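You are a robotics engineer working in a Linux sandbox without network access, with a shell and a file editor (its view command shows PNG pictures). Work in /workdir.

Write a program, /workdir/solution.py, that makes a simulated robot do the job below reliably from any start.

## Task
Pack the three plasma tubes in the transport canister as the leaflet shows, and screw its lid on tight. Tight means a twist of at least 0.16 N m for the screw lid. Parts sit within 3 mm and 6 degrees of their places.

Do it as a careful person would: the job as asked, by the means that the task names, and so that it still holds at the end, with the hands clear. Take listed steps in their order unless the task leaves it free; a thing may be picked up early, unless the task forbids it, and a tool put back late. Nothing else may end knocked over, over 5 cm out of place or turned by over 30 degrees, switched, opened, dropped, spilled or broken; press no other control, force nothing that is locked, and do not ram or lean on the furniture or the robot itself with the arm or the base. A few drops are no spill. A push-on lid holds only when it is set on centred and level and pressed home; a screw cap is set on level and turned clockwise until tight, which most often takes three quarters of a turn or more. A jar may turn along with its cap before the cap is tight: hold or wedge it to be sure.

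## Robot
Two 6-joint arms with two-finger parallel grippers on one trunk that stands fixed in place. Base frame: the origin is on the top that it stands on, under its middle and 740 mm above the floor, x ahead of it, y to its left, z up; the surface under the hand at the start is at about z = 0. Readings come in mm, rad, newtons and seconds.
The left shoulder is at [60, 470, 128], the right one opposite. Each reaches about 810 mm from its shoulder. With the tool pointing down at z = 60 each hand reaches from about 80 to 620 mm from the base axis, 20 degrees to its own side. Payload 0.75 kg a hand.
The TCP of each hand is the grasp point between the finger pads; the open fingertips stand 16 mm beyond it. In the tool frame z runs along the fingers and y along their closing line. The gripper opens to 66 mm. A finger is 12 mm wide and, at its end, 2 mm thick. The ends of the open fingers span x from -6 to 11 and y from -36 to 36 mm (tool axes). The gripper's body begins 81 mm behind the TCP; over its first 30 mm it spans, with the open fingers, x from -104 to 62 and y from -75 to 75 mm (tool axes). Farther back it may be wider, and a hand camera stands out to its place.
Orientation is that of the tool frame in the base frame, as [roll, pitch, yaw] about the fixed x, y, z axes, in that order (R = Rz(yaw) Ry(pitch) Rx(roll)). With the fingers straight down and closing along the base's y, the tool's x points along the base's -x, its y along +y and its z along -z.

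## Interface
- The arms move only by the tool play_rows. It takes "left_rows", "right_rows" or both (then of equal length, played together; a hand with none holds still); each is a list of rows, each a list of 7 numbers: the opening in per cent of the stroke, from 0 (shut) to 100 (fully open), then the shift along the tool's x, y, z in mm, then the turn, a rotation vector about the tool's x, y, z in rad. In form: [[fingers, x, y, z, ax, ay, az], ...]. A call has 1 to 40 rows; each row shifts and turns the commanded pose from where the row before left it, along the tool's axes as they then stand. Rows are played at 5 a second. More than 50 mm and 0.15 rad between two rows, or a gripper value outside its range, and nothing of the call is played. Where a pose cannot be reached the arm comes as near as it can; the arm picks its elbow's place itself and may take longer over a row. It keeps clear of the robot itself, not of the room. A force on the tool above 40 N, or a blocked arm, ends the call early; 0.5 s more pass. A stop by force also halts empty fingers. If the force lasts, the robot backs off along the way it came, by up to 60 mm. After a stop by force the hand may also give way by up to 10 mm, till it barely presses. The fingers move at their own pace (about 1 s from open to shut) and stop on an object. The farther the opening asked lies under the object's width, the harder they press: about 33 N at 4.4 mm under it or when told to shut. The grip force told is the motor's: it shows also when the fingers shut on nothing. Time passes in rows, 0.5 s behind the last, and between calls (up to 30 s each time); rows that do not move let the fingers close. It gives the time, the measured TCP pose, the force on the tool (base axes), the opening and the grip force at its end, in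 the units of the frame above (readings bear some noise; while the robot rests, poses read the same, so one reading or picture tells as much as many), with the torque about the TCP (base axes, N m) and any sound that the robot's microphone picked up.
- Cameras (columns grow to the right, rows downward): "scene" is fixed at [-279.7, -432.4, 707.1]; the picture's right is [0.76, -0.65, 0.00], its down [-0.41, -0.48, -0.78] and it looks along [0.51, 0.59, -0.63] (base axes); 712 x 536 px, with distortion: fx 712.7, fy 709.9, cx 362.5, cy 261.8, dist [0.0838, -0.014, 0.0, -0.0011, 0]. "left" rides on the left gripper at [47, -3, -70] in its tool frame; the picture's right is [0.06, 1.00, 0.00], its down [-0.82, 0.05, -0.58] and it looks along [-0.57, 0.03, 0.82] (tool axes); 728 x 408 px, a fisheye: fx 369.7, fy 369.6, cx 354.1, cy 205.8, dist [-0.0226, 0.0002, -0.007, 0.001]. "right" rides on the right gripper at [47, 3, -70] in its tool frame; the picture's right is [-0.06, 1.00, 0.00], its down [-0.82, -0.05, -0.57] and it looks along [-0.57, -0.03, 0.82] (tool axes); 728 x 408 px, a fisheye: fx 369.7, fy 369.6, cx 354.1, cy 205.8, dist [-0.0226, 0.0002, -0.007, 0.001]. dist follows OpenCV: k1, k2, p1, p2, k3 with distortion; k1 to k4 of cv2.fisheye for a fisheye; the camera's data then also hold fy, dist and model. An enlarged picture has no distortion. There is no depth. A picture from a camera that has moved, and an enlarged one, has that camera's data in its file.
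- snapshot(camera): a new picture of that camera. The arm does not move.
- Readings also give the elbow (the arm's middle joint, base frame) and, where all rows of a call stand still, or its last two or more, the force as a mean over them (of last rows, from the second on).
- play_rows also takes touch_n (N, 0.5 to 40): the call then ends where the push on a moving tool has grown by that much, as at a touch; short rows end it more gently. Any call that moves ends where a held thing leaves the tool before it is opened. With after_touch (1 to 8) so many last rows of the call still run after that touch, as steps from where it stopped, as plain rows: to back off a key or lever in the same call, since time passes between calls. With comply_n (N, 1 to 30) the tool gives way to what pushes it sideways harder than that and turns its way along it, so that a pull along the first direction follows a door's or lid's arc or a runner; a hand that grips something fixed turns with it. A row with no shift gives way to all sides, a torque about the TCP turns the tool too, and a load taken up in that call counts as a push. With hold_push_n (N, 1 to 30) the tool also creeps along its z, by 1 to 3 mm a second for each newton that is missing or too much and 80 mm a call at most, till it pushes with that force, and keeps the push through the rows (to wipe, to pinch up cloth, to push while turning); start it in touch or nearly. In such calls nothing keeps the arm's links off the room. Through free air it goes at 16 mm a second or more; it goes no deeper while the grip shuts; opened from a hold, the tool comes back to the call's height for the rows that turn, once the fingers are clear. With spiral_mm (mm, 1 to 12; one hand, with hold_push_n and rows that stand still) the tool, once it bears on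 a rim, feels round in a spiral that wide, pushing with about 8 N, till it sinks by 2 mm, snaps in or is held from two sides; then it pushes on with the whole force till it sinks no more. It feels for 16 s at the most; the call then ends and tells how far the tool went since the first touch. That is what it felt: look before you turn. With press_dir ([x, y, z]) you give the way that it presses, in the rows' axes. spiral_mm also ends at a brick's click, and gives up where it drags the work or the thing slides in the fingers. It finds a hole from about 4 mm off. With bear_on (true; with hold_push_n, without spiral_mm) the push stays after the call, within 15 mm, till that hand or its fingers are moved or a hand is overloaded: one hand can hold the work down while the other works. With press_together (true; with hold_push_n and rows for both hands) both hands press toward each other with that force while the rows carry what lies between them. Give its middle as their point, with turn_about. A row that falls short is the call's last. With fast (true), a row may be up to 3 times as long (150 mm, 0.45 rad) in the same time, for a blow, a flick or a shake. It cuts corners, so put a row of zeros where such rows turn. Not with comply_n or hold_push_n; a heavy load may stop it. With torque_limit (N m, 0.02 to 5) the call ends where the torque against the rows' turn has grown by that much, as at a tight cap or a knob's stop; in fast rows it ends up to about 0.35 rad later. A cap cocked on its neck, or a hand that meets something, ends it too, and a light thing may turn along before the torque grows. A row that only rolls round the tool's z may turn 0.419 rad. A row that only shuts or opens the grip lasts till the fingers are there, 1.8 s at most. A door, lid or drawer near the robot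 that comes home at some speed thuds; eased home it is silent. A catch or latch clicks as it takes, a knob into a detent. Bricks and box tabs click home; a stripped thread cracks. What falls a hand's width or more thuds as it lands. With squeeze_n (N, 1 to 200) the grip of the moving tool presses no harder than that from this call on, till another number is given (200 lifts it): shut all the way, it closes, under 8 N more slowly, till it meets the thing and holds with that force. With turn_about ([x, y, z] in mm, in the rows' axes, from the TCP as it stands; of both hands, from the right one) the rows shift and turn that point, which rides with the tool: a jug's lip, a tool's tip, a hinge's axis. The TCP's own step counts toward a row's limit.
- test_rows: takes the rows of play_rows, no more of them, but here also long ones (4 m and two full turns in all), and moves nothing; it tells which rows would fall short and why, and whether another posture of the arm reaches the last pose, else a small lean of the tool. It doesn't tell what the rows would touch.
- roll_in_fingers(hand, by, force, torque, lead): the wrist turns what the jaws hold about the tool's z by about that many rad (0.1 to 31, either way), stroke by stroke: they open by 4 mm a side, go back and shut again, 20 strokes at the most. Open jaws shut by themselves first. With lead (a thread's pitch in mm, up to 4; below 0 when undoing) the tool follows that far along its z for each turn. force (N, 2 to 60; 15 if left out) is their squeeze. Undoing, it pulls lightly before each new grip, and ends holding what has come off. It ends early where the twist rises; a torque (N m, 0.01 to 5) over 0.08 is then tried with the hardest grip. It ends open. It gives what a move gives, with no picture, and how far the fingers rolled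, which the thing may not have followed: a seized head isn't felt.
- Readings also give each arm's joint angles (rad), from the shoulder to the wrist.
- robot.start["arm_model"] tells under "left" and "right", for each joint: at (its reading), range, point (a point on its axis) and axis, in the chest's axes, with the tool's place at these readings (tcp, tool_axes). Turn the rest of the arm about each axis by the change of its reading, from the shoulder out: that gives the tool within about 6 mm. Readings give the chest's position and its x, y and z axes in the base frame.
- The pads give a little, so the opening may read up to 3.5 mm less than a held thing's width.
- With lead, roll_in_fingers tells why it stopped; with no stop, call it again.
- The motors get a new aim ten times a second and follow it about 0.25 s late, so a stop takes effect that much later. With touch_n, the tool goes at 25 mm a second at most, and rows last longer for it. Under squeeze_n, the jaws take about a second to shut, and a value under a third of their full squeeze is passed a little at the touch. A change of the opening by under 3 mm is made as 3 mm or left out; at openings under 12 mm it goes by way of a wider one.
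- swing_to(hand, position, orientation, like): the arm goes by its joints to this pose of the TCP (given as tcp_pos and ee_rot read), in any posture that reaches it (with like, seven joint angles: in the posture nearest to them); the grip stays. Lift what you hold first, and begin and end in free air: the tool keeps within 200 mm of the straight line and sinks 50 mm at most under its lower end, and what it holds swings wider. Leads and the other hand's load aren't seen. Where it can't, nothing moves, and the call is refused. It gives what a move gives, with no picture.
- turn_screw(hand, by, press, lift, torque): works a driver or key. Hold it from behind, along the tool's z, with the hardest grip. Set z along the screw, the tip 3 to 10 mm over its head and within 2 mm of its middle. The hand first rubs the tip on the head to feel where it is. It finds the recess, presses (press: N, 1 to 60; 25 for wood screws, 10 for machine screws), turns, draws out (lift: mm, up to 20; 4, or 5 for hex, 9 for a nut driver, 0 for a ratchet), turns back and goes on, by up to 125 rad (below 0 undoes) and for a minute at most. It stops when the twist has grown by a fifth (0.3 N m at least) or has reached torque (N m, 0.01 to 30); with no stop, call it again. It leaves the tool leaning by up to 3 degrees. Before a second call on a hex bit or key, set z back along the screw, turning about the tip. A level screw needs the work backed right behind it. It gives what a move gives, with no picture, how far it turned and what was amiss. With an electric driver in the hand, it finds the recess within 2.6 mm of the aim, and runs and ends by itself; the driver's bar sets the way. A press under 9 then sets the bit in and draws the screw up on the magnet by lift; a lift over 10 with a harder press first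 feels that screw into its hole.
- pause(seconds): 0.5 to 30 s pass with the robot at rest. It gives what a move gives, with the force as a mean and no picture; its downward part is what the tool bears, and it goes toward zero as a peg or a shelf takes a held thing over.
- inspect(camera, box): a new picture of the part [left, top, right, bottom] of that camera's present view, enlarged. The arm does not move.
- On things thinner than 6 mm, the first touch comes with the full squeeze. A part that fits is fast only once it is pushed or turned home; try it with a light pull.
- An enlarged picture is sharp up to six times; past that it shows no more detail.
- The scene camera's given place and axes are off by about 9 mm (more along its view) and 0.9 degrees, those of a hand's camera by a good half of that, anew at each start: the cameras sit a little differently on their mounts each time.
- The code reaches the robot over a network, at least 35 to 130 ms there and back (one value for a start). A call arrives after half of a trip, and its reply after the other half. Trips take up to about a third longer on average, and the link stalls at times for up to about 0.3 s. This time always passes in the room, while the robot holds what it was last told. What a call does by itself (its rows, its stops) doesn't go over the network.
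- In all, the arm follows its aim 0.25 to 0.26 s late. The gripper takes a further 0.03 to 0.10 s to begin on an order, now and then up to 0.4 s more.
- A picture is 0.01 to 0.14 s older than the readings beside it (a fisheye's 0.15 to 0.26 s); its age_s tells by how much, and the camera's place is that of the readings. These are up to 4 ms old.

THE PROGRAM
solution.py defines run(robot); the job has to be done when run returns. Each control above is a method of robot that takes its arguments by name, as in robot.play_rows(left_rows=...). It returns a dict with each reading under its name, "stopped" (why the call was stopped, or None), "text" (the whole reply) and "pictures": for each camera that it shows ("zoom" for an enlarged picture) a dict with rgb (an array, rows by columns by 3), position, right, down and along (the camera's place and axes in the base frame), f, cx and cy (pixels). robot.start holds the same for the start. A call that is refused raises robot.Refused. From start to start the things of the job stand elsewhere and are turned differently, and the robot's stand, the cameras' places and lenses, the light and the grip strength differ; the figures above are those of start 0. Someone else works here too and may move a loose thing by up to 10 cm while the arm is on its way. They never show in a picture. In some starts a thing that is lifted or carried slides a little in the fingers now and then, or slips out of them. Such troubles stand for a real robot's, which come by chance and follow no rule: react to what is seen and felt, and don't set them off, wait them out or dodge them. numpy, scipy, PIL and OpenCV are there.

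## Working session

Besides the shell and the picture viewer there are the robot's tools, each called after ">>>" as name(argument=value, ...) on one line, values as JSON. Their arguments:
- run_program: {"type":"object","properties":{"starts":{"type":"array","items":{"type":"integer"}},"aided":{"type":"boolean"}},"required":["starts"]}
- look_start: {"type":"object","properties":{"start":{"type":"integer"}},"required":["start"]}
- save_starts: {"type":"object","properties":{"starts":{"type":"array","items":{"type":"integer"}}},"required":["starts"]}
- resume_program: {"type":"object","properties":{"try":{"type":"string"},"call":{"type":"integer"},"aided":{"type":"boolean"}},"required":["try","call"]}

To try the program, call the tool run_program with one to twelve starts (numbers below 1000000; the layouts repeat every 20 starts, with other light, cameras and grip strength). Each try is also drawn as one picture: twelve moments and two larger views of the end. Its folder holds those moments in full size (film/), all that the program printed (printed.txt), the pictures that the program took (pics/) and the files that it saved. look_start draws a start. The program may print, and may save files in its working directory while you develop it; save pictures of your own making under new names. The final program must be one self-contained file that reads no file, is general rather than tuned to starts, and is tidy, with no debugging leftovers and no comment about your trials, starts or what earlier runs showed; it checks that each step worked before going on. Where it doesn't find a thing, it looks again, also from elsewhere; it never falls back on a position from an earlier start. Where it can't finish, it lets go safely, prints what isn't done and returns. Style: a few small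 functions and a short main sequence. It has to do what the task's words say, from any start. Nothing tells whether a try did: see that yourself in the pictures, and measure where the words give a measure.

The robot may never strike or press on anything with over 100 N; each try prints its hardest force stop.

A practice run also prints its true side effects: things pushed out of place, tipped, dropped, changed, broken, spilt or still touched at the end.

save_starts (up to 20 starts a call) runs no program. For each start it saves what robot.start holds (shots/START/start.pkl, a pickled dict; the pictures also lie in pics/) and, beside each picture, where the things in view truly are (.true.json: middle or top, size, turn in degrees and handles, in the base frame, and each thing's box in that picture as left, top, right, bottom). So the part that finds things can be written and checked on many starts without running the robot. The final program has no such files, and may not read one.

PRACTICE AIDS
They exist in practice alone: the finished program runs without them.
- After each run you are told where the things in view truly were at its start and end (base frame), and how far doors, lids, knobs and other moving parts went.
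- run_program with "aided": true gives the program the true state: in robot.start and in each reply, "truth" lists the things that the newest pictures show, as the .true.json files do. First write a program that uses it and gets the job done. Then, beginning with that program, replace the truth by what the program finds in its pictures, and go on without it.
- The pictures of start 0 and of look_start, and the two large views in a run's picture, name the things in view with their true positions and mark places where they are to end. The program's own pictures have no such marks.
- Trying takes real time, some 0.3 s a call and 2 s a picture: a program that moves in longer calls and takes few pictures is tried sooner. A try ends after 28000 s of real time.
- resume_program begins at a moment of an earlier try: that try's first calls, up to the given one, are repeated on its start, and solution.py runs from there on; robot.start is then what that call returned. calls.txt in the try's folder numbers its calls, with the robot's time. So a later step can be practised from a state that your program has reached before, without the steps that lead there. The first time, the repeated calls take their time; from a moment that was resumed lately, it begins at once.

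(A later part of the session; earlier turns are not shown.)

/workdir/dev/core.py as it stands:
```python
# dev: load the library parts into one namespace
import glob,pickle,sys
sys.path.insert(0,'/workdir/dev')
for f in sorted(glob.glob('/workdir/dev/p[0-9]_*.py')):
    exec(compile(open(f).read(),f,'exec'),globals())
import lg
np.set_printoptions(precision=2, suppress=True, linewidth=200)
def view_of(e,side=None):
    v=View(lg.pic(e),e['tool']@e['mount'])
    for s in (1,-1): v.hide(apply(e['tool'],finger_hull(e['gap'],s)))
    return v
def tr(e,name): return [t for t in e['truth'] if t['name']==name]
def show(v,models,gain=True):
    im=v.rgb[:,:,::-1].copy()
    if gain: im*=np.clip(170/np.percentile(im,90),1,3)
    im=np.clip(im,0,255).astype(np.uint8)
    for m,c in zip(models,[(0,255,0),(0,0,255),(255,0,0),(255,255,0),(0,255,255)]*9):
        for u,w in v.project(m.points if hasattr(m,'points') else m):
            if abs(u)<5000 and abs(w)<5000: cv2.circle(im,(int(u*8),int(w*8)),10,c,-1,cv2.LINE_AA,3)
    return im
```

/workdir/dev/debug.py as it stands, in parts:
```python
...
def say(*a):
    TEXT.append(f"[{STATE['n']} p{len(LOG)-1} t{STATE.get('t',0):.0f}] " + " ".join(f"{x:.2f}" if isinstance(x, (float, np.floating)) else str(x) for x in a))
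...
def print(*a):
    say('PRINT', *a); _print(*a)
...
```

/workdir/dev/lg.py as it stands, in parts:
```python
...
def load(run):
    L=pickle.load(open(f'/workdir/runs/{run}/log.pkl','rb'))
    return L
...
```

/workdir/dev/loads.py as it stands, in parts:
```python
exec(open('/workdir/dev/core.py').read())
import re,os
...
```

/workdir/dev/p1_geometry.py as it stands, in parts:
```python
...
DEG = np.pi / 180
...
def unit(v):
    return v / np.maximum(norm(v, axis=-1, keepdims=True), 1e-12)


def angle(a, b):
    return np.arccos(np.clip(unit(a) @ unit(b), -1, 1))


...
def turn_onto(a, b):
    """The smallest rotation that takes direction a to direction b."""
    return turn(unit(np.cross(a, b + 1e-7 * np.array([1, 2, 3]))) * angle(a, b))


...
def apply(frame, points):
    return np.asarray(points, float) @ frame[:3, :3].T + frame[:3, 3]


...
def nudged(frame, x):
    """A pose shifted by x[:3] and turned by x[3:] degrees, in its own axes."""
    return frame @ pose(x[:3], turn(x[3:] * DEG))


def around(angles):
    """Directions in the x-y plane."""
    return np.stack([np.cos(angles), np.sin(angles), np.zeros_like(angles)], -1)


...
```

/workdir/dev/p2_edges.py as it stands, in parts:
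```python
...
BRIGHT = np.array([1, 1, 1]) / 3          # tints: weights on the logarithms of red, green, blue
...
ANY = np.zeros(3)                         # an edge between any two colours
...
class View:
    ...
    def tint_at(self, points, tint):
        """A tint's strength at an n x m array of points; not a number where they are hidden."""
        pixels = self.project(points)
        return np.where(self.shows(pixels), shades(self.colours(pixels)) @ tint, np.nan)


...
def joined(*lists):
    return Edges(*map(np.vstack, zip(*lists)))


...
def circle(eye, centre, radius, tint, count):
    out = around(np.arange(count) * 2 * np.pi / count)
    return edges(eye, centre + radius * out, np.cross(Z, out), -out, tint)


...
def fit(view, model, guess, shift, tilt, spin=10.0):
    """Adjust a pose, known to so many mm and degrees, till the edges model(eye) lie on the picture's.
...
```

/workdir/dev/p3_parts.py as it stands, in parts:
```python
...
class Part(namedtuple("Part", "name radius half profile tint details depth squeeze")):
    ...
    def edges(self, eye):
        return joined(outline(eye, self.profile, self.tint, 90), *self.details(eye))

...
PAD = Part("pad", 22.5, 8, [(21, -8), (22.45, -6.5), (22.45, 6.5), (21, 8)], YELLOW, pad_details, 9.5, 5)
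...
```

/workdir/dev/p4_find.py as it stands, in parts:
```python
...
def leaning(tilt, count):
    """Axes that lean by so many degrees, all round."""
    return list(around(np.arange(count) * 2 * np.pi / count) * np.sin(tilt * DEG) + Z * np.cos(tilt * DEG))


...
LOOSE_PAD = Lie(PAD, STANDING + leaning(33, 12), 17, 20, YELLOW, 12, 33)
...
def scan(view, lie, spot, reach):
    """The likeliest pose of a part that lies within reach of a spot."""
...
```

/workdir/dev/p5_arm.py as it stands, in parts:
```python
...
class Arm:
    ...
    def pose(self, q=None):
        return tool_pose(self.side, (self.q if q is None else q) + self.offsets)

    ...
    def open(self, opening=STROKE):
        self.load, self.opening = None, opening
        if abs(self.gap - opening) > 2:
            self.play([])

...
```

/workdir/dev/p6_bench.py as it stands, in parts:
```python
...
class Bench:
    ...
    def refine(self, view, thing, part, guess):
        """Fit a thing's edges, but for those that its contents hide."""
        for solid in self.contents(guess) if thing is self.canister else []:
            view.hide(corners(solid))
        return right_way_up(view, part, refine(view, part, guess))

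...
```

View /workdir/tmp/s.png

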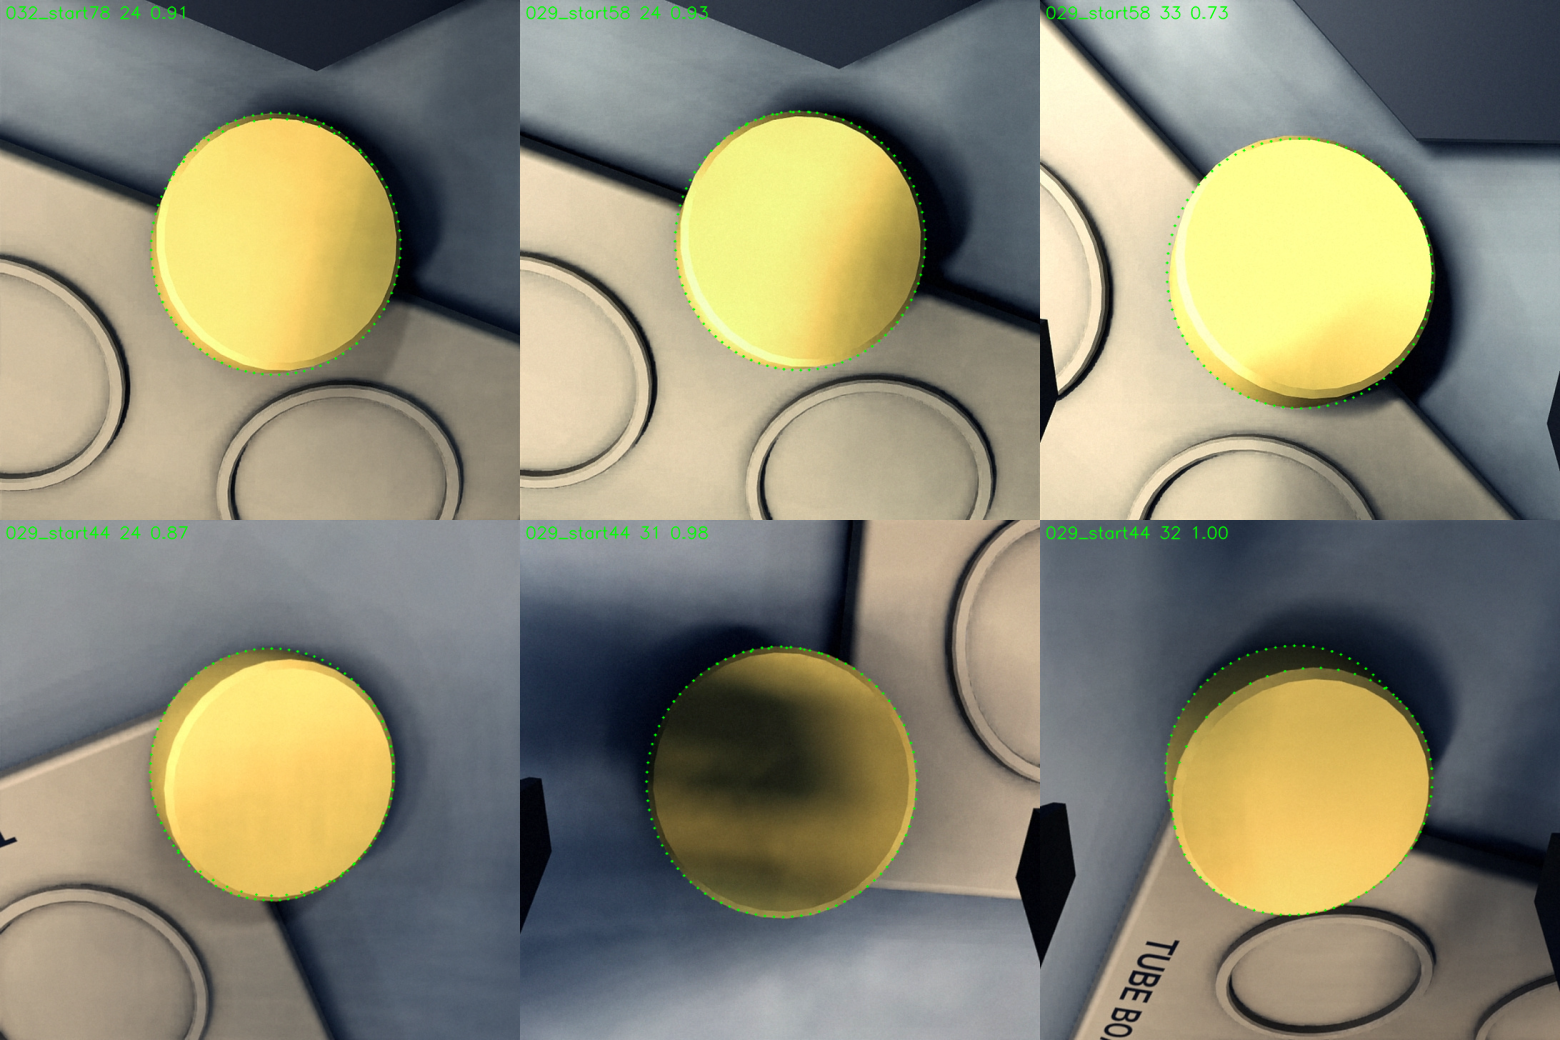

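```bash
cd /workdir; cat > tmp/padt.py <<'E'
exec(open('/workdir/dev/core.py').read())
import re,glob
from multiprocessing import Pool
jobs=[]
for f in sorted(glob.glob('/workdir/runs/0[23][0-9]_start*/say.txt')):
    if int(f.split('/')[-2][:3])<26: continue
    for l in open(f):
        m=re.match(r'\[\d+ p(\d+) t\d+\]\s+see pad \[(.*?)\] ax\[(.*?)\] (\S+) \S+\s+\S*\s*T\[(.*?)\] t(\d+)',l)
        if m and float(m.group(4))>0.45: jobs.append((f,int(m.group(1)),np.array(m.group(2).split(),float),np.array(m.group(3).split(),float),int(m.group(6))))
old=pad_details
def new(eye): return old(eye)+[circle(eye, 8*np.sign(eye[2])*Z, 21, ANY, 50)]
def work(j):
    f,p,c,ax,t=j; e=pickle.load(open(f.replace('say.txt','log.pkl'),'rb'))[p]; v=view_of(e); out=[]
    for d in old,new:
        part=PAD._replace(details=d); lie=LOOSE_PAD._replace(part=part)
        r=refine(v,part,scan(v,lie,c*[1,1,0]+[3,-2,17],10)); out.append((np.degrees(angle(r.pose[:3,2],Z)),r.share))
    return f.split('/')[-2],p,t,round(np.degrees(angle(v.eye-c,r.pose[:3,2]))),np.round(out,2).ravel()
for r in Pool(8).map(work,jobs):
    if abs(r[4][0]-r[2])>4 or abs(r[4][2]-r[2])>4 or r[4][3]<0.85: print(*r)
print(len(jobs))
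E
nproc; time python3 tmp/padt.py
```

```text
2
026_start36 30 0 14 [0.46 0.99 8.19 0.73]
027_start36 30 0 14 [0.56 0.98 7.85 0.76]
028_start40 30 0 15 [0.47 0.98 7.59 0.74]
028_start48 30 27 25 [18.88  0.77 26.7   0.91]
028_start58 24 30 6 [29.83  1.   25.63  0.77]
029_start40 30 0 15 [0.45 0.99 7.48 0.72]
029_start41 30 0 17 [0.39 0.99 7.11 0.73]
029_start44 24 19 15 [19.41  0.99 16.76  0.75]
029_start45 25 21 10 [20.55  0.99 26.72  0.78]
029_start45 33 21 15 [20.3   1.   26.28  0.75]
029_start47 30 0 16 [0.35 1.   6.98 0.71]
029_start58 24 30 6 [29.82  1.   25.7   0.77]
029_start58 33 30 13 [30.08  0.99 23.15  0.73]
032_start50 29 0 15 [15.58  0.83  7.43  0.77]
032_start50 35 0 19 [35.88  0.76  7.09  0.71]
032_start51 30 0 16 [0.62 0.99 6.98 0.72]
032_start53 63 28 9 [11.86  1.   28.49  0.91]
032_start53 65 0 20 [0.53 1.   6.74 0.73]
032_start54 32 27 11 [10.46  0.78 13.48  0.61]
032_start55 24 21 9 [20.7   1.   27.    0.78]
032_start55 30 21 15 [20.78  0.99 16.28  0.73]
032_start57 36 0 15 [0.41 0.98 7.7  0.7 ]
032_start59 30 25 16 [24.96  1.   18.39  0.71]
032_start78 24 30 6 [ 8.83  0.91 25.1   0.78]
59
real	0m12.636s
user	0m24.410s
sys	0m0.338s
```

```bash
cd /workdir; cat > tmp/padt2.py <<'E'
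exec(open('/workdir/dev/core.py').read())
for run,p,c in ('029_start44',32,[22.2,284.4]),('029_start58',24,[104.3,343.1]),('029_start44',24,[21.7,284]),('032_start59',30,[14,260.5]):
    e=pickle.load(open(f'/workdir/runs/{run}/log.pkl','rb'))[p]; v=view_of(e)
    r=refine(v,PAD,scan(v,LOOSE_PAD,np.r_[c,0]+[3,-2,17],10)); print(r.share,r.pose[:3,2])
    for z in 7.5,8,8.5:
        pts=np.array([apply(r.pose,rad*around(np.arange(72)*5*DEG)+z*Z) for rad in np.arange(19,22.3,0.25)])
        t=v.tint_at(pts,BRIGHT); print(z,(np.abs(np.diff(t,axis=0)).mean(1)*100).round(1))
E
python3 tmp/padt2.py
```

```text
0.9947272835508311 [0.05 0.33 0.94]
7.5 [ 0.4  0.4  0.3  0.4  0.4  0.4  0.5  5.  10.1 10.6  9.9 11.1 11.8]
8 [ 0.4  0.4  0.4  0.4  0.4  0.4  0.5  2.9 19.2 15.3 11.2  8.   8. ]
8.5 [ 0.4  0.4  0.4  0.4  0.4  0.4  1.7  9.3 22.7 16.2  7.3  6.3  7.4]
0.999248767502276 [-0.02  0.5   0.87]
7.5 [ 0.5  0.5  0.4  0.5  0.5  0.4  0.5  1.6 16.7 29.9  4.1  3.7 21.8]
8 [ 0.5  0.4  0.4  0.5  0.5  0.4  0.6  5.4 30.7 16.1  1.2 12.8 22.9]
8.5 [ 0.4  0.4  0.4  0.5  0.5  0.5  0.8 17.3 31.3  3.3  6.2 21.2 13. ]
0.9949409099107718 [0.05 0.33 0.94]
7.5 [ 0.3  0.3  0.3  0.3  0.3  0.4  0.4  1.3  4.4 11.7 11.6  4.5  9.4]
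8 [ 0.3  0.3  0.3  0.3  0.4  0.3  0.3  1.6 11.8 15.   4.3  6.9 10.2]
8.5 [ 0.3  0.3  0.4  0.3  0.3  0.3  0.6  7.8 17.1  7.   5.6  8.   7.4]
0.8502432714313473 [0.14 0.12 0.98]
7.5 [ 2.6  2.3  2.3  2.1  1.9  2.   1.6  1.8  1.8  2.1  2.8  4.3 12.7]
8 [ 2.4  2.4  2.1  2.   2.1  1.6  1.7  1.7  2.   2.5  2.9  8.2 13.5]
8.5 [ 2.7  2.2  1.9  2.2  1.9  1.6  1.7  1.7  2.3  2.5  5.6 10.7 13. ]
```

```bash
cd /workdir; cat > tmp/padt.py <<'E'
exec(open('/workdir/dev/core.py').read())
import re,glob,time
from multiprocessing import Pool
jobs=[]
for f in sorted(glob.glob('/workdir/runs/0[23][0-9]_start*/say.txt')):
    if int(f.split('/')[-2][:3])<26: continue
    for l in open(f):
        m=re.match(r'\[\d+ p(\d+) t\d+\]\s+see pad \[(.*?)\] ax\[(.*?)\] (\S+) \S+\s+\S*\s*T\[(.*?)\] t(\d+)',l)
        if m and float(m.group(4))>0.45: jobs.append((f,int(m.group(1)),np.array(m.group(2).split(),float),np.array(m.group(3).split(),float),int(m.group(6))))
def full(eye): return joined(PAD.edges(eye),circle(eye, 8*np.sign(eye[2])*Z, 21.1, ANY, 70))
def tight(v,r): return fit(v,full,r.pose,0.3,3)
def ring(v,r,t=14,n=6,tight=tight):
    return max((tight(v,fit(v,PAD.edges,nudged(r.pose,np.r_[0,0,0,d]),2,6)) for d in [np.zeros(3),*(t*around(np.arange(n)*2*np.pi/n))]),key=lambda r:r.share)
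def work(j):
    f,p,c,ax,t=j; e=pickle.load(open(f.replace('say.txt','log.pkl'),'rb'))[p]; v=view_of(e); out=[]
    r0=refine(v,PAD,pose(c,turn_onto(Z,ax)))
    r1=refine(v,PAD,scan(v,LOOSE_PAD,c*[1,1,0]+[3,-2,17],10))
    for r in r0,r1,ring(v,r0),ring(v,r1),ring(v,r0,20,6,lambda v,r:r),ring(v,r1,20,6,lambda v,r:r):
        out.append((round(np.degrees(angle(r.pose[:3,2],Z))),round(r.share*100)))
    return f.split('/')[-2],p,t,np.array(out)
for r in Pool(2).map(work,jobs):
    if np.abs(r[3][:,0]-r[2]).max()>4 or r[3][:,1].min()<85: print(*r[:3],*r[3])
print(len(jobs))
E
time python3 tmp/padt.py
```

```text
028_start48 30 27 [27 99] [19 77] [27 90] [17 52] [ 27 100] [19 78]
028_start58 24 30 [17 92] [ 30 100] [30 94] [30 95] [ 30 100] [ 30 100]
029_start44 24 19 [31 87] [19 99] [31 61] [19 90] [19 99] [ 20 100]
029_start44 31 19 [ 14 100] [ 20 100] [16 96] [20 96] [ 13 100] [ 20 100]
029_start58 24 30 [10 90] [ 30 100] [30 96] [30 97] [ 30 100] [ 30 100]
029_start58 33 30 [19 77] [30 99] [30 95] [30 95] [30 99] [30 99]
032_start49 33 25 [ 25 100] [ 25 100] [25 98] [25 98] [ 11 100] [ 25 100]
032_start50 29 0 [  0 100] [16 83] [ 0 81] [ 0 81] [  0 100] [  0 100]
032_start50 35 0 [  0 100] [36 76] [ 0 84] [38 53] [  0 100] [39 76]
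032_start53 63 28 [ 29 100] [ 12 100] [29 88] [28 87] [ 29 100] [ 12 100]
032_start54 32 27 [27 98] [10 78] [27 91] [11 63] [27 96] [11 78]
032_start64 30 19 [ 19 100] [ 19 100] [19 86] [19 85] [ 38 100] [ 38 100]
032_start64 32 0 [40 49] [  0 100] [41 50] [ 0 98] [ 0 99] [  0 100]
032_start78 24 30 [ 9 91] [ 9 91] [30 95] [30 95] [ 30 100] [ 30 100]
59
real	0m20.766s
user	0m37.802s
sys	0m0.211s
```

```bash
cd /workdir; python3 - <<'E'
s=open('/workdir/tmp/padt.py').read()
a=s.index('def work')
s=s[:a]+'''def sight(v,r,tilts,n):
    eye=unit(v.eye-r.pose[:3,3]); base=turn_onto(Z,eye)
    axes=[r.pose[:3,2]]+[base@a for t in tilts for a in leaning(t,n)]
    return max((tight(v,fit(v,PAD.edges,pose(r.pose[:3,3],turn_onto(Z,a)),2,6)) for a in axes),key=lambda r:r.share)
def work(j):
    f,p,c,ax,t=j; e=pickle.load(open(f.replace('say.txt','log.pkl'),'rb'))[p]; v=view_of(e); out=[]
    r0=refine(v,PAD,pose(c,turn_onto(Z,ax)))
    r1=refine(v,PAD,scan(v,LOOSE_PAD,c*[1,1,0]+[3,-2,17],10))
    for r in [x for r in (r0,r1) for x in (ring(v,r,20,6),sight(v,r,(18,),8),sight(v,r,(12,26),8))]:
        out.append((round(np.degrees(angle(r.pose[:3,2],Z))),round(r.share*100)))
    return f.split('/')[-2],p,t,np.array(out)
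for r in Pool(2).map(work,jobs):
    if np.abs(r[3][:,0]-r[2]).max()>4 or r[3][:,1].min()<75: print(*r[:3],*r[3])
print(len(jobs))
'''
open('/workdir/tmp/padt.py','w').write(s)
E
time python3 tmp/padt.py
```

```text
028_start48 30 27 [27 92] [27 92] [27 91] [20 53] [27 90] [27 90]
032_start50 29 0 [ 0 82] [ 0 82] [ 0 81] [ 0 81] [15 64] [ 0 82]
032_start50 35 0 [ 0 84] [ 0 83] [ 0 84] [38 54] [ 0 83] [ 0 84]
032_start54 32 27 [27 89] [27 89] [27 91] [11 63] [10 62] [27 91]
032_start64 32 0 [ 0 97] [40 50] [40 50] [ 0 98] [ 0 97] [ 0 97]
59
real	0m47.931s
user	1m28.061s
sys	0m0.236s
```

```bash
cd /workdir; sed -n 1,75p runs/032_start53/say.txt | cut -c1-150 | grep -v STEP; grep -B12 -A14 "STOPPED" runs/032_start53/say.txt | cut -c1-190
```

```text
[2 p0 t6] mount left 1.00
[6 p1 t17] mount right 1.00
[12 p3 t30]   see canister [165.8  91.9  34.4] ax[-0.03 -0.03  1.  ] 0.95 1.00  T[170.0, 76.0, 31.0] t0 y-75.0
[15 p4 t35]   see canister [167.1  89.7  33.9] ax[-0.04 -0.03  1.  ] 0.94 1.00  T[170.0, 76.0, 31.0] t0 y-75.0
[18 p5 t40]   see canister [155.5  81.5  30.4] ax[ 0.01 -0.    1.  ] 0.92 1.00  T[170.0, 76.0, 31.0] t0 y-75.0
[20 p6 t44]   see canister [155.8  79.3  31.1] ax[ 0.01 -0.    1.  ] 0.98 1.00  T[170.0, 76.0, 31.0] t0 y-75.0
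[22 p7 t50]   see canister [156.4  78.5  29.3] ax[-0.  0.  1.] 0.95 1.00  T[170.0, 76.0, 31.0] t0 y-75.0
[24 p8 t54]   see canister [156.6  80.3  28.8] ax[-0.    0.01  1.  ] 0.91 1.00  T[170.0, 76.0, 31.0] t0 y-75.0
[26 p9 t60]   see canister [156.9  79.   28.8] ax[-0.  0.  1.] 0.97 1.00  T[170.0, 76.0, 31.0] t0 y-75.0
[30 p10 t68]   see canister [155.8  80.   27.4] ax[0.01 0.   1.  ] 0.94 1.00  T[170.0, 76.0, 31.0] t0 y-75.0
[30 p10 t68] calib right [-0.   -0.19  0.63  1.89  1.71  0.72] [156.55  79.72  28.19]
[36 p12 t83]   see canister [144.6  69.1  21.3] ax[0.07 0.07 1.  ] 0.90 1.00  T[170.0, 76.0, 31.0] t0 y-75.0
[39 p13 t89]   see canister [158.8  56.7  29.4] ax[0.04 0.01 1.  ] 0.46 1.00  T[170.0, 76.0, 31.0] t0 y-75.0
[39 p13 t89] PRINT the canister is not where it was; trying again
[43 p15 t97]   see canister [144.4  68.5  21.3] ax[0.07 0.07 0.99] 0.90 1.00  T[170.0, 76.0, 31.0] t0 y-75.0
[45 p16 t101]   see canister [162.7  55.4  28.8] ax[0.   0.09 1.  ] 0.53 1.00  T[170.0, 76.0, 31.0] t0 y-75.0
[45 p16 t101] PRINT the canister is not where it was; trying again
[49 p18 t110]   see canister [144.6  68.9  21.7] ax[0.07 0.07 1.  ] 0.87 1.00  T[170.0, 76.0, 31.0] t0 y-75.0
[51 p19 t114]   see canister [160.3  56.9  28.8] ax[0.06 0.06 1.  ] 0.49 1.00  T[170.0, 76.0, 31.0] t0 y-75.0
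[51 p19 t114] PRINT the canister is not where it was; trying again
[56 p21 t124]   see canister [144.5  69.   21.3] ax[0.07 0.07 1.  ] 0.90 1.00  T[170.0, 76.0, 31.0] t0 y-75.0
[58 p22 t128]   see canister [160.1  57.5  29.1] ax[0.06 0.05 1.  ] 0.51 1.00  T[170.0, 76.0, 31.0] t0 y-75.0
[58 p22 t128] PRINT the canister is not where it was; trying again
[60 p23 t133] mount left 1.00
[62 p24 t138] mount right 1.00
[68 p26 t151]   see canister [156.2  79.7  27.7] ax[0.01 0.   1.  ] 0.93 1.00  T[170.0, 76.0, 31.0] t0 y-75.0
[71 p27 t157]   see canister [156.5  78.9  27.8] ax[0. 0. 1.] 0.94 1.00  T[170.0, 76.0, 31.0] t0 y-75.0
[73 p28 t161]   see canister [155.5  81.7  30.7] ax[ 0.01 -0.    1.  ] 0.93 1.00  T[170.0, 76.0, 31.0] t0 y-75.0
[75 p29 t165]   see canister [155.4  80.2  30.8] ax[ 0.01 -0.01  1.  ] 0.98 1.00  T[170.0, 76.0, 31.0] t0 y-75.0
[77 p30 t171]   see canister [156.1  79.1  29.2] ax[-0.  0.  1.] 0.96 1.00  T[170.0, 76.0, 31.0] t0 y-75.0
[79 p31 t175]   see canister [156.7  80.6  29. ] ax[-0.    0.01  1.  ] 0.92 1.00  T[170.0, 76.0, 31.0] t0 y-75.0
[81 p32 t181]   see canister [156.7  78.9  28.7] ax[-0.  0.  1.] 0.96 1.00  T[170.0, 76.0, 31.0] t0 y-75.0
[85 p33 t188]   see canister [155.7  80.2  27.7] ax[0.01 0.   1.  ] 0.94 1.00  T[170.0, 76.0, 31.0] t0 y-75.0
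[85 p33 t188] calib right [ 0.   -0.18  0.59  1.89  1.77  0.73] [156.58  79.62  28.47]
[91 p35 t204]   see canister [144.8  68.6  21.3] ax[0.07 0.07 0.99] 0.88 1.00  T[170.0, 76.0, 31.0] t0 y-75.0
[93 p36 t208]   see canister [158.6  57.5  29.2] ax[0.05 0.01 1.  ] 0.47 1.00  T[170.0, 76.0, 31.0] t0 y-75.0
[93 p36 t208] PRINT the canister is not where it was; trying again
[97 p38 t216]   see canister [144.5  68.8  21.1] ax[0.07 0.07 0.99] 0.88 1.00  T[170.0, 76.0, 31.0] t0 y-75.0
[99 p39 t221]   see canister [163.   54.6  28. ] ax[0.  0.1 1. ] 0.56 1.00  T[170.0, 76.0, 31.0] t0 y-75.0
[101 p40 t225]   see canister [160.6  98.1  39.5] ax[ 0.04 -0.01  1.  ] 0.94 1.00  T[170.0, 76.0, 31.0] t0 y-75.0
[101 p40 t225] PRINT the views of the canister do not agree; trying again
[105 p42 t231]   see canister [152.6  93.6  44.3] ax[ 0.05 -0.02  1.  ] 0.98 1.00  T[170.0, 76.0, 31.0] t0 y-75.0
[107 p43 t235]   see canister [157.3  90.7  38.9] ax[ 0.06 -0.01  1.  ] 0.94 1.00  T[170.0, 76.0, 31.0] t0 y-75.0
[110 p44 t240]   see canister [172.2  83.4  32.1] ax[-0.01  0.01  1.  ] 0.93 1.00  T[170.0, 76.0, 31.0] t0 y-75.0
[112 p45 t244]   see canister [166.8  83.4  30.9] ax[-0.  0.  1.] 0.97 1.00  T[170.0, 76.0, 31.0] t0 y-75.0
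[116 p46 t253]   see canister [166.1  81.7  30.9] ax[ 0.01 -0.    1.  ] 0.93 1.00  T[170.0, 76.0, 31.0] t0 y-75.0
[118 p47 t257]   see canister [169.6  80.9  29.8] ax[-0. -0.  1.] 0.93 1.00  T[170.0, 76.0, 31.0] t0 y-75.0
[120 p48 t261]   see canister [167.7  81.7  29.5] ax[0. 0. 1.] 0.97 1.00  T[170.0, 76.0, 31.0] t0 y-75.0
[124 p49 t269]   see canister [168.6  80.4  28.9] ax[-0.    0.01  1.  ] 0.94 1.00  T[170.0, 76.0, 31.0] t0 y-75.0
[124 p49 t269] calib left [ 0.    0.15  0.36 -3.92  2.64 -2.87] [167.93  81.46  28.75]
[124 p49 t269] agree [-11.35  -1.84  -0.28] 0.81 -0.56
[128 p51 t275]   see tube [151.8 216.1  48.2] ax[0.04 0.01 1.  ] 0.94 1.00  T[163.0, 212.0, 51.0] t0 y-79.0
[130 p52 t277]   see tube [190.9 223.3  48.7] ax[0.04 0.01 1.  ] 0.96 0.95  T[202.0, 220.0, 51.0] t0 y-79.0
[132 p53 t280]   see tube [229.6 230.7  48.5] ax[0.05 0.02 1.  ] 0.96 0.94  T[241.0, 227.0, 51.0] t0 y-79.0
[134 p54 t283]   see pad [154.5 336.7  15.5] ax[-0.1   0.46  0.88] 0.99 1.00  T[165.0, 334.0, 17.0] t28 y12.0
[137 p55 t291]   see foam insert [ 129.6 -131.5   28.5] ax[0.97 0.17 0.17] 0.37 1.00  T[242.0, 364.0, 30.0] t16 y-2.0
[139 p56 t297]   see foam insert [229.3 368.2  31.4] ax[-0.07  0.27  0.96] 0.97 1.00  T[242.0, 364.0, 30.0] t16 y-2.0
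[146 p59 t315]   see lid [ 133.3 -157.    35.2] ax[-0.31 -0.11  0.95] 0.98 1.00  T[142.0, -159.0, 38.0] t19 y-58.0
[152 p61 t329]   see canister [161.5  80.5  28.9] ax[0. 0. 1.] 0.98 1.00  T[170.0, 76.0, 31.0] t0 y-75.0
[158 p61 t340]   gripped left canister gap 51.70 cost 0.08 bend 1 off [ 0.98 -0.05 -1.49] q [1.3  0.29 1.78 0.06 1.02 0.58]
[161 p62 t344]   load [ 4.5  0.1 24.9] ax[-0.    0.01 -1.  ] 0.93 0.75 gap 51.70
[164 p62 t350]   stood
[169 p63 t362]   see pad [154.2 338.4  16.2] ax[-0.11  0.47  0.88] 1.00 1.00  T[165.0, 334.0, 17.0] t28 y12.0
[173 p63 t370]   gripped left pad gap 43.20 cost 13.49 bend 1 off [-1.09  1.27 -1.12] q [ 0.82 -0.33  2.65  0.19  0.85 -0.33]
[178 p64 t384]   load [ 3.1  0.3 12. ] ax[ 0.44  0.02 -0.9 ] 0.97 0.78 gap 43.20
[134 p54 t283]   see pad [154.5 336.7  15.5] ax[-0.1   0.46  0.88] 0.99 1.00  T[165.0, 334.0, 17.0] t28 y12.0
[137 p55 t291]   see foam insert [ 129.6 -131.5   28.5] ax[0.97 0.17 0.17] 0.37 1.00  T[242.0, 364.0, 30.0] t16 y-2.0
[139 p56 t297]   see foam insert [229.3 368.2  31.4] ax[-0.07  0.27  0.96] 0.97 1.00  T[242.0, 364.0, 30.0] t16 y-2.0
[146 p59 t315]   see lid [ 133.3 -157.    35.2] ax[-0.31 -0.11  0.95] 0.98 1.00  T[142.0, -159.0, 38.0] t19 y-58.0
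[148 p60 t318] STEP pad pack
[152 p61 t329]   see canister [161.5  80.5  28.9] ax[0. 0. 1.] 0.98 1.00  T[170.0, 76.0, 31.0] t0 y-75.0
[158 p61 t340]   gripped left canister gap 51.70 cost 0.08 bend 1 off [ 0.98 -0.05 -1.49] q [1.3  0.29 1.78 0.06 1.02 0.58]
[161 p62 t344]   load [ 4.5  0.1 24.9] ax[-0.    0.01 -1.  ] 0.93 0.75 gap 51.70
[164 p62 t350]   stood
[169 p63 t362]   see pad [154.2 338.4  16.2] ax[-0.11  0.47  0.88] 1.00 1.00  T[165.0, 334.0, 17.0] t28 y12.0
[173 p63 t370]   gripped left pad gap 43.20 cost 13.49 bend 1 off [-1.09  1.27 -1.12] q [ 0.82 -0.33  2.65  0.19  0.85 -0.33]
[178 p64 t384]   load [ 3.1  0.3 12. ] ax[ 0.44  0.02 -0.9 ] 0.97 0.78 gap 43.20
[180 p64 t388] STOPPED play_rows stopped in row 1 (left hand): the force on the tool passed its limit at 41 N (the readings are from after the stop); the commanded pose is now the measured o
[181 p64 t390] PRINT the left arm was stopped; trying again
[186 p65 t404]   see pad [211.9 302.6  16.7] ax[0.01 0.   1.  ] 0.99 1.00  T[222.0, 297.0, 18.0] t0 y153.0
[192 p65 t415]   gripped left pad gap 42.80 cost 3.64 bend 1 off [ 0.62 -0.15 -0.17] q [ 0.81 -0.17  2.47  0.08  0.79 -0.17]
[197 p66 t425]   load [ 3.3  0.1 14.3] ax[ 0.02  0.   -1.  ] 0.99 0.82 gap 42.80
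[198 p67 t425]   see canister [154.8  34.4  28.7] ax[-0.  0.  1.] 0.94 1.00  T[162.0, 30.0, 31.0] t0 y-75.0
[204 p67 t435]   hover [-0.04 -0.4   8.21]
[205 p67 t437]   lowered [ 0.63 -0.13 -0.15] [-0.5, -0.1, 4.4]
[211 p68 t446]   see canister [153.2  34.3  28.9] ax[ 0. -0.  1.] 0.99 1.00  T[162.0, 30.0, 31.0] t0 y-75.0
[212 p69 t446]   excess pad -2.00 T[162.0, 29.0, 12.0] t0 y107.0
[212 p69 t446] STEP foam insert pack
[217 p70 t457]   see foam insert [225.8 371.6  30.8] ax[-0.07  0.29  0.95] 0.90 1.00  T[238.0, 367.0, 31.0] t17 y-5.0
[223 p70 t468]   gripped left foam insert gap 37.70 cost 0.69 bend 1 off [-1.36  0.97 -0.42] q [ 0.19 -0.5   2.67  0.43  0.82  0.  ]
[228 p71 t478]   load [ 1.9 -0.1 28.7] ax[ 0.02  0.   -1.  ] 0.94 0.78 gap 34.30
[229 p72 t478]   see canister [152.6  33.5  28.7] ax[0. 0. 1.] 0.96 1.00  T[162.0, 30.0, 31.0] t0 y-75.0
```

```bash
cd /workdir; grep -B5 -A3 "SHORT\|STOPPED" runs/032_start55/say.txt | cut -c1-250; echo; grep -B6 -A7 "caught" runs/032_start51/say.txt | cut -c1-170; echo;  grep -B6 -A7 "caught" runs/032_start52/say.txt | cut -c1-170; echo; grep -B10 -A1 "agree;" runs/032_start50/say.txt | cut -c1-170; grep -B4 -A1 "where it was" runs/032_start49/say.txt | cut -c1-170
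```

```text
[205 p56 t381]   hover [ 0.09  0.14 37.07]
[207 p56 t386]   lowered [ 0.46  0.36 -3.16] [0.2, -1.4, 5.4]
[212 p57 t397]   see canister [138.7 -23.6  29.1] ax[-0.01  0.01  1.  ] 0.89 0.62  T[143.0, -27.0, 31.0] t0 y-81.0
[213 p58 t397]   excess tube -1.96 T[133.0, -32.0, 61.0] t0 y-106.0
[213 p58 t397] STEP set_lid_on
[217 p58 t410] SHORT ['right hand out of reach, approached as far as the arm can: row 16 (row 16: joint 5 at its end (1 is at the shoulder); short by 10.0 mm and 0.035 rad)']
[218 p58 t413] PRINT the right arm was stopped; trying again
[219 p58 t414] SHORT ['right hand out of reach, approached as far as the arm can: row 1 (row 1: joint 5 at its end (1 is at the shoulder); short by 9.0 mm and 0.035 rad)']
[220 p58 t416] PRINT the right arm was stopped; trying again
[223 p59 t426]   see lid [ 242.7 -177.2   28.3] ax[1.   0.07 0.  ] 0.93 1.00  T[247.0, -176.0, 30.0] t90 y94.0
[229 p59 t437]   gripped right lid gap 58.80 cost 6.97 bend 1 off [-0.88  0.41  0.07] q [ 0.69  0.49  1.76  0.59  1.49 -2.81]

[119 p34 t241] STEP foam insert pack
[124 p35 t252]   see foam insert [185.3 352.2  30.9] ax[0.19 0.17 0.97] 0.89 1.00  T[189.0, 349.0, 30.0] t15 y161.0
[128 p35 t260]   gripped left foam insert gap 38.80 cost 0.42 bend 1 off [-0.01 -0.14 -0.4 ] q [ 0.46 -0.37  2.57  0.29  1.03 -0.51]
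[133 p36 t271]   load [ 3.9 -0.1 28.8] ax[ 0.02 -0.01 -1.  ] 0.92 0.79 gap 33.40
[134 p37 t271]   see canister [117.2  38.7  29.9] ax[ 0. -0.  1.] 0.97 1.00  T[116.0, 37.0, 31.0] t0 y-89.0
[140 p37 t282]   hover [ 1.33 -0.54 35.93]
[142 p37 t286] PRINT the foam insert caught on the way in; trying again
[146 p38 t292]   load [-1.9 -0.2 29.5] ax[ 0.24  0.   -0.97] 0.70 0.78 gap 33.40
[147 p39 t292]   see canister [116.1  31.7  29.3] ax[-0. -0.  1.] 0.94 1.00  T[113.0, 31.0, 31.0] t0 y-87.0
[153 p39 t303]   hover [ 0.01  0.31 34.35]
[156 p39 t310] PRINT the foam insert caught on the way in; trying again
[160 p40 t317]   load [-2.3 -0.5 35.5] ax[ 0.21  0.02 -0.98] 0.79 0.84 gap 33.40
[161 p41 t317]   see canister [115.5  30.5  29.6] ax[-0.  0.  1.] 0.97 1.00  T[113.0, 30.0, 31.0] t0 y-87.0
[164 p41 t323]   hover [-0.19  0.2  41.61]
[166 p41 t328]   lowered [1.37 0.1  0.27] [-0.2, -1.8, 4.9]
[172 p42 t340]   see canister [116.3  32.6  33.1] ax[0.02 0.   1.  ] 0.80 0.53  T[113.0, 30.0, 31.0] t0 y-88.0
[174 p44 t340]   holes 34.00
[174 p44 t340]   excess foam insert -5.01 T[112.0, 30.0, 45.0] t0 y3.0

[175 p48 t341]   see tube [154.8 121.9  49.5] ax[-0.03  0.    1.  ] 0.96 1.00  T[150.0, 120.0, 51.0] t0 y-91.0
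[181 p48 t352]   gripped left tube gap 14.60 cost 0.23 bend 1 off [ 1.71 -0.09 -1.49] q [ 1.3   0.09  1.92  0.03  1.14 -1.8 ]
[187 p49 t363]   load [ 1.7  0.1 40.1] ax[ 0.01  0.   -1.  ] 0.71 0.69 gap 14.70
[188 p50 t363]   see canister [193.3 -23.2  34.4] ax[0.02 0.01 1.  ] 0.77 0.58  T[189.0, -25.0, 31.0] t0 y-88.0
[189 p51 t363]   holes -10.00
[193 p51 t371]   hover [-0.25 -0.37 36.16]
[195 p51 t375] PRINT the tube caught on the way in; trying again
[198 p52 t380]   load [ 1.8  0.  40.2] ax[ 0.01  0.01 -1.  ] 0.84 0.72 gap 14.70
[199 p53 t380]   see canister [192.8 -23.9  31.1] ax[0. 0. 1.] 0.96 0.52  T[189.0, -25.0, 31.0] t0 y-88.0
[200 p54 t380]   holes -14.00
[206 p54 t391]   hover [ 0.23 -0.08 33.78]
[208 p54 t396]   lowered [-0.04 -0.66  2.08] [0.3, -3.9, 5.5]
[213 p55 t405]   see canister [192.2 -23.8  31.9] ax[0.01 0.   1.  ] 0.83 0.59  T[189.0, -26.0, 31.0] t0 y-87.0
[214 p56 t405]   excess tube -1.44 T[186.0, -15.0, 61.0] t0 y-39.0

[21 p7 t47]   see canister [191.    0.6  29.9] ax[0.01 0.   1.  ] 0.96 1.00  T[184.0, 5.0, 31.0] t0 y-82.0
[23 p8 t51]   see canister [191.8   1.8  30.4] ax[0. 0. 1.] 0.91 1.00  T[184.0, 5.0, 31.0] t0 y-82.0
[25 p9 t56]   see canister [191.8  -0.2  29.5] ax[ 0. -0.  1.] 0.97 1.00  T[184.0, 5.0, 31.0] t0 y-82.0
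[29 p10 t64]   see canister [191.6   0.1  28.9] ax[ 0. -0.  1.] 0.95 1.00  T[184.0, 5.0, 31.0] t0 y-82.0
[29 p10 t64] calib right [-0.    0.12  0.53 -3.49 -0.69 -3.57] [191.49  -0.05  28.88]
[29 p10 t64] STEP calibrate
[34 p12 t78]   see canister [209.7  17.2  32.8] ax[-0.08 -0.06  0.99] 0.94 1.00  T[184.0, 5.0, 31.0] t0 y-82.0
[37 p13 t84]   see canister [196.4  24.4  21.4] ax[-0.07  0.02  1.  ] 0.67 1.00  T[184.0, 5.0, 31.0] t0 y-82.0
[39 p14 t88]   see canister [195.8  29.4  34.5] ax[-0.03 -0.09  1.  ] 0.96 1.00  T[184.0, 5.0, 31.0] t0 y-82.0
[42 p15 t93]   see canister [199.1   7.1  28.5] ax[-0.04 -0.04  1.  ] 0.96 1.00  T[184.0, 5.0, 31.0] t0 y-82.0
[42 p15 t93] PRINT the views of the canister do not agree; trying again
[48 p17 t104]   see canister [203.6  -2.8  30.1] ax[-0.01  0.    1.  ] 0.96 1.00  T[184.0, 5.0, 31.0] t0 y-82.0
[5 p1 t11] mount right 1.00
[5 p1 t11] STEP calibrate
[10 p3 t22]   see canister [168.5 -33.1  21. ] ax[-0.02 -0.03  1.  ] 0.71 1.00  T[193.0, -27.0, 31.0] t0 y-59.0
[12 p4 t27]   see canister [182.8 -17.   25.6] ax[ 0.09 -0.02  1.  ] 0.49 1.00  T[193.0, -27.0, 31.0] t0 y-59.0
[12 p4 t27] PRINT the canister is not where it was; trying again
[16 p6 t36]   see canister [168.5 -32.6  21. ] ax[-0.02 -0.03  1.  ] 0.72 1.00  T[193.0, -27.0, 31.0] t0 y-59.0
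```

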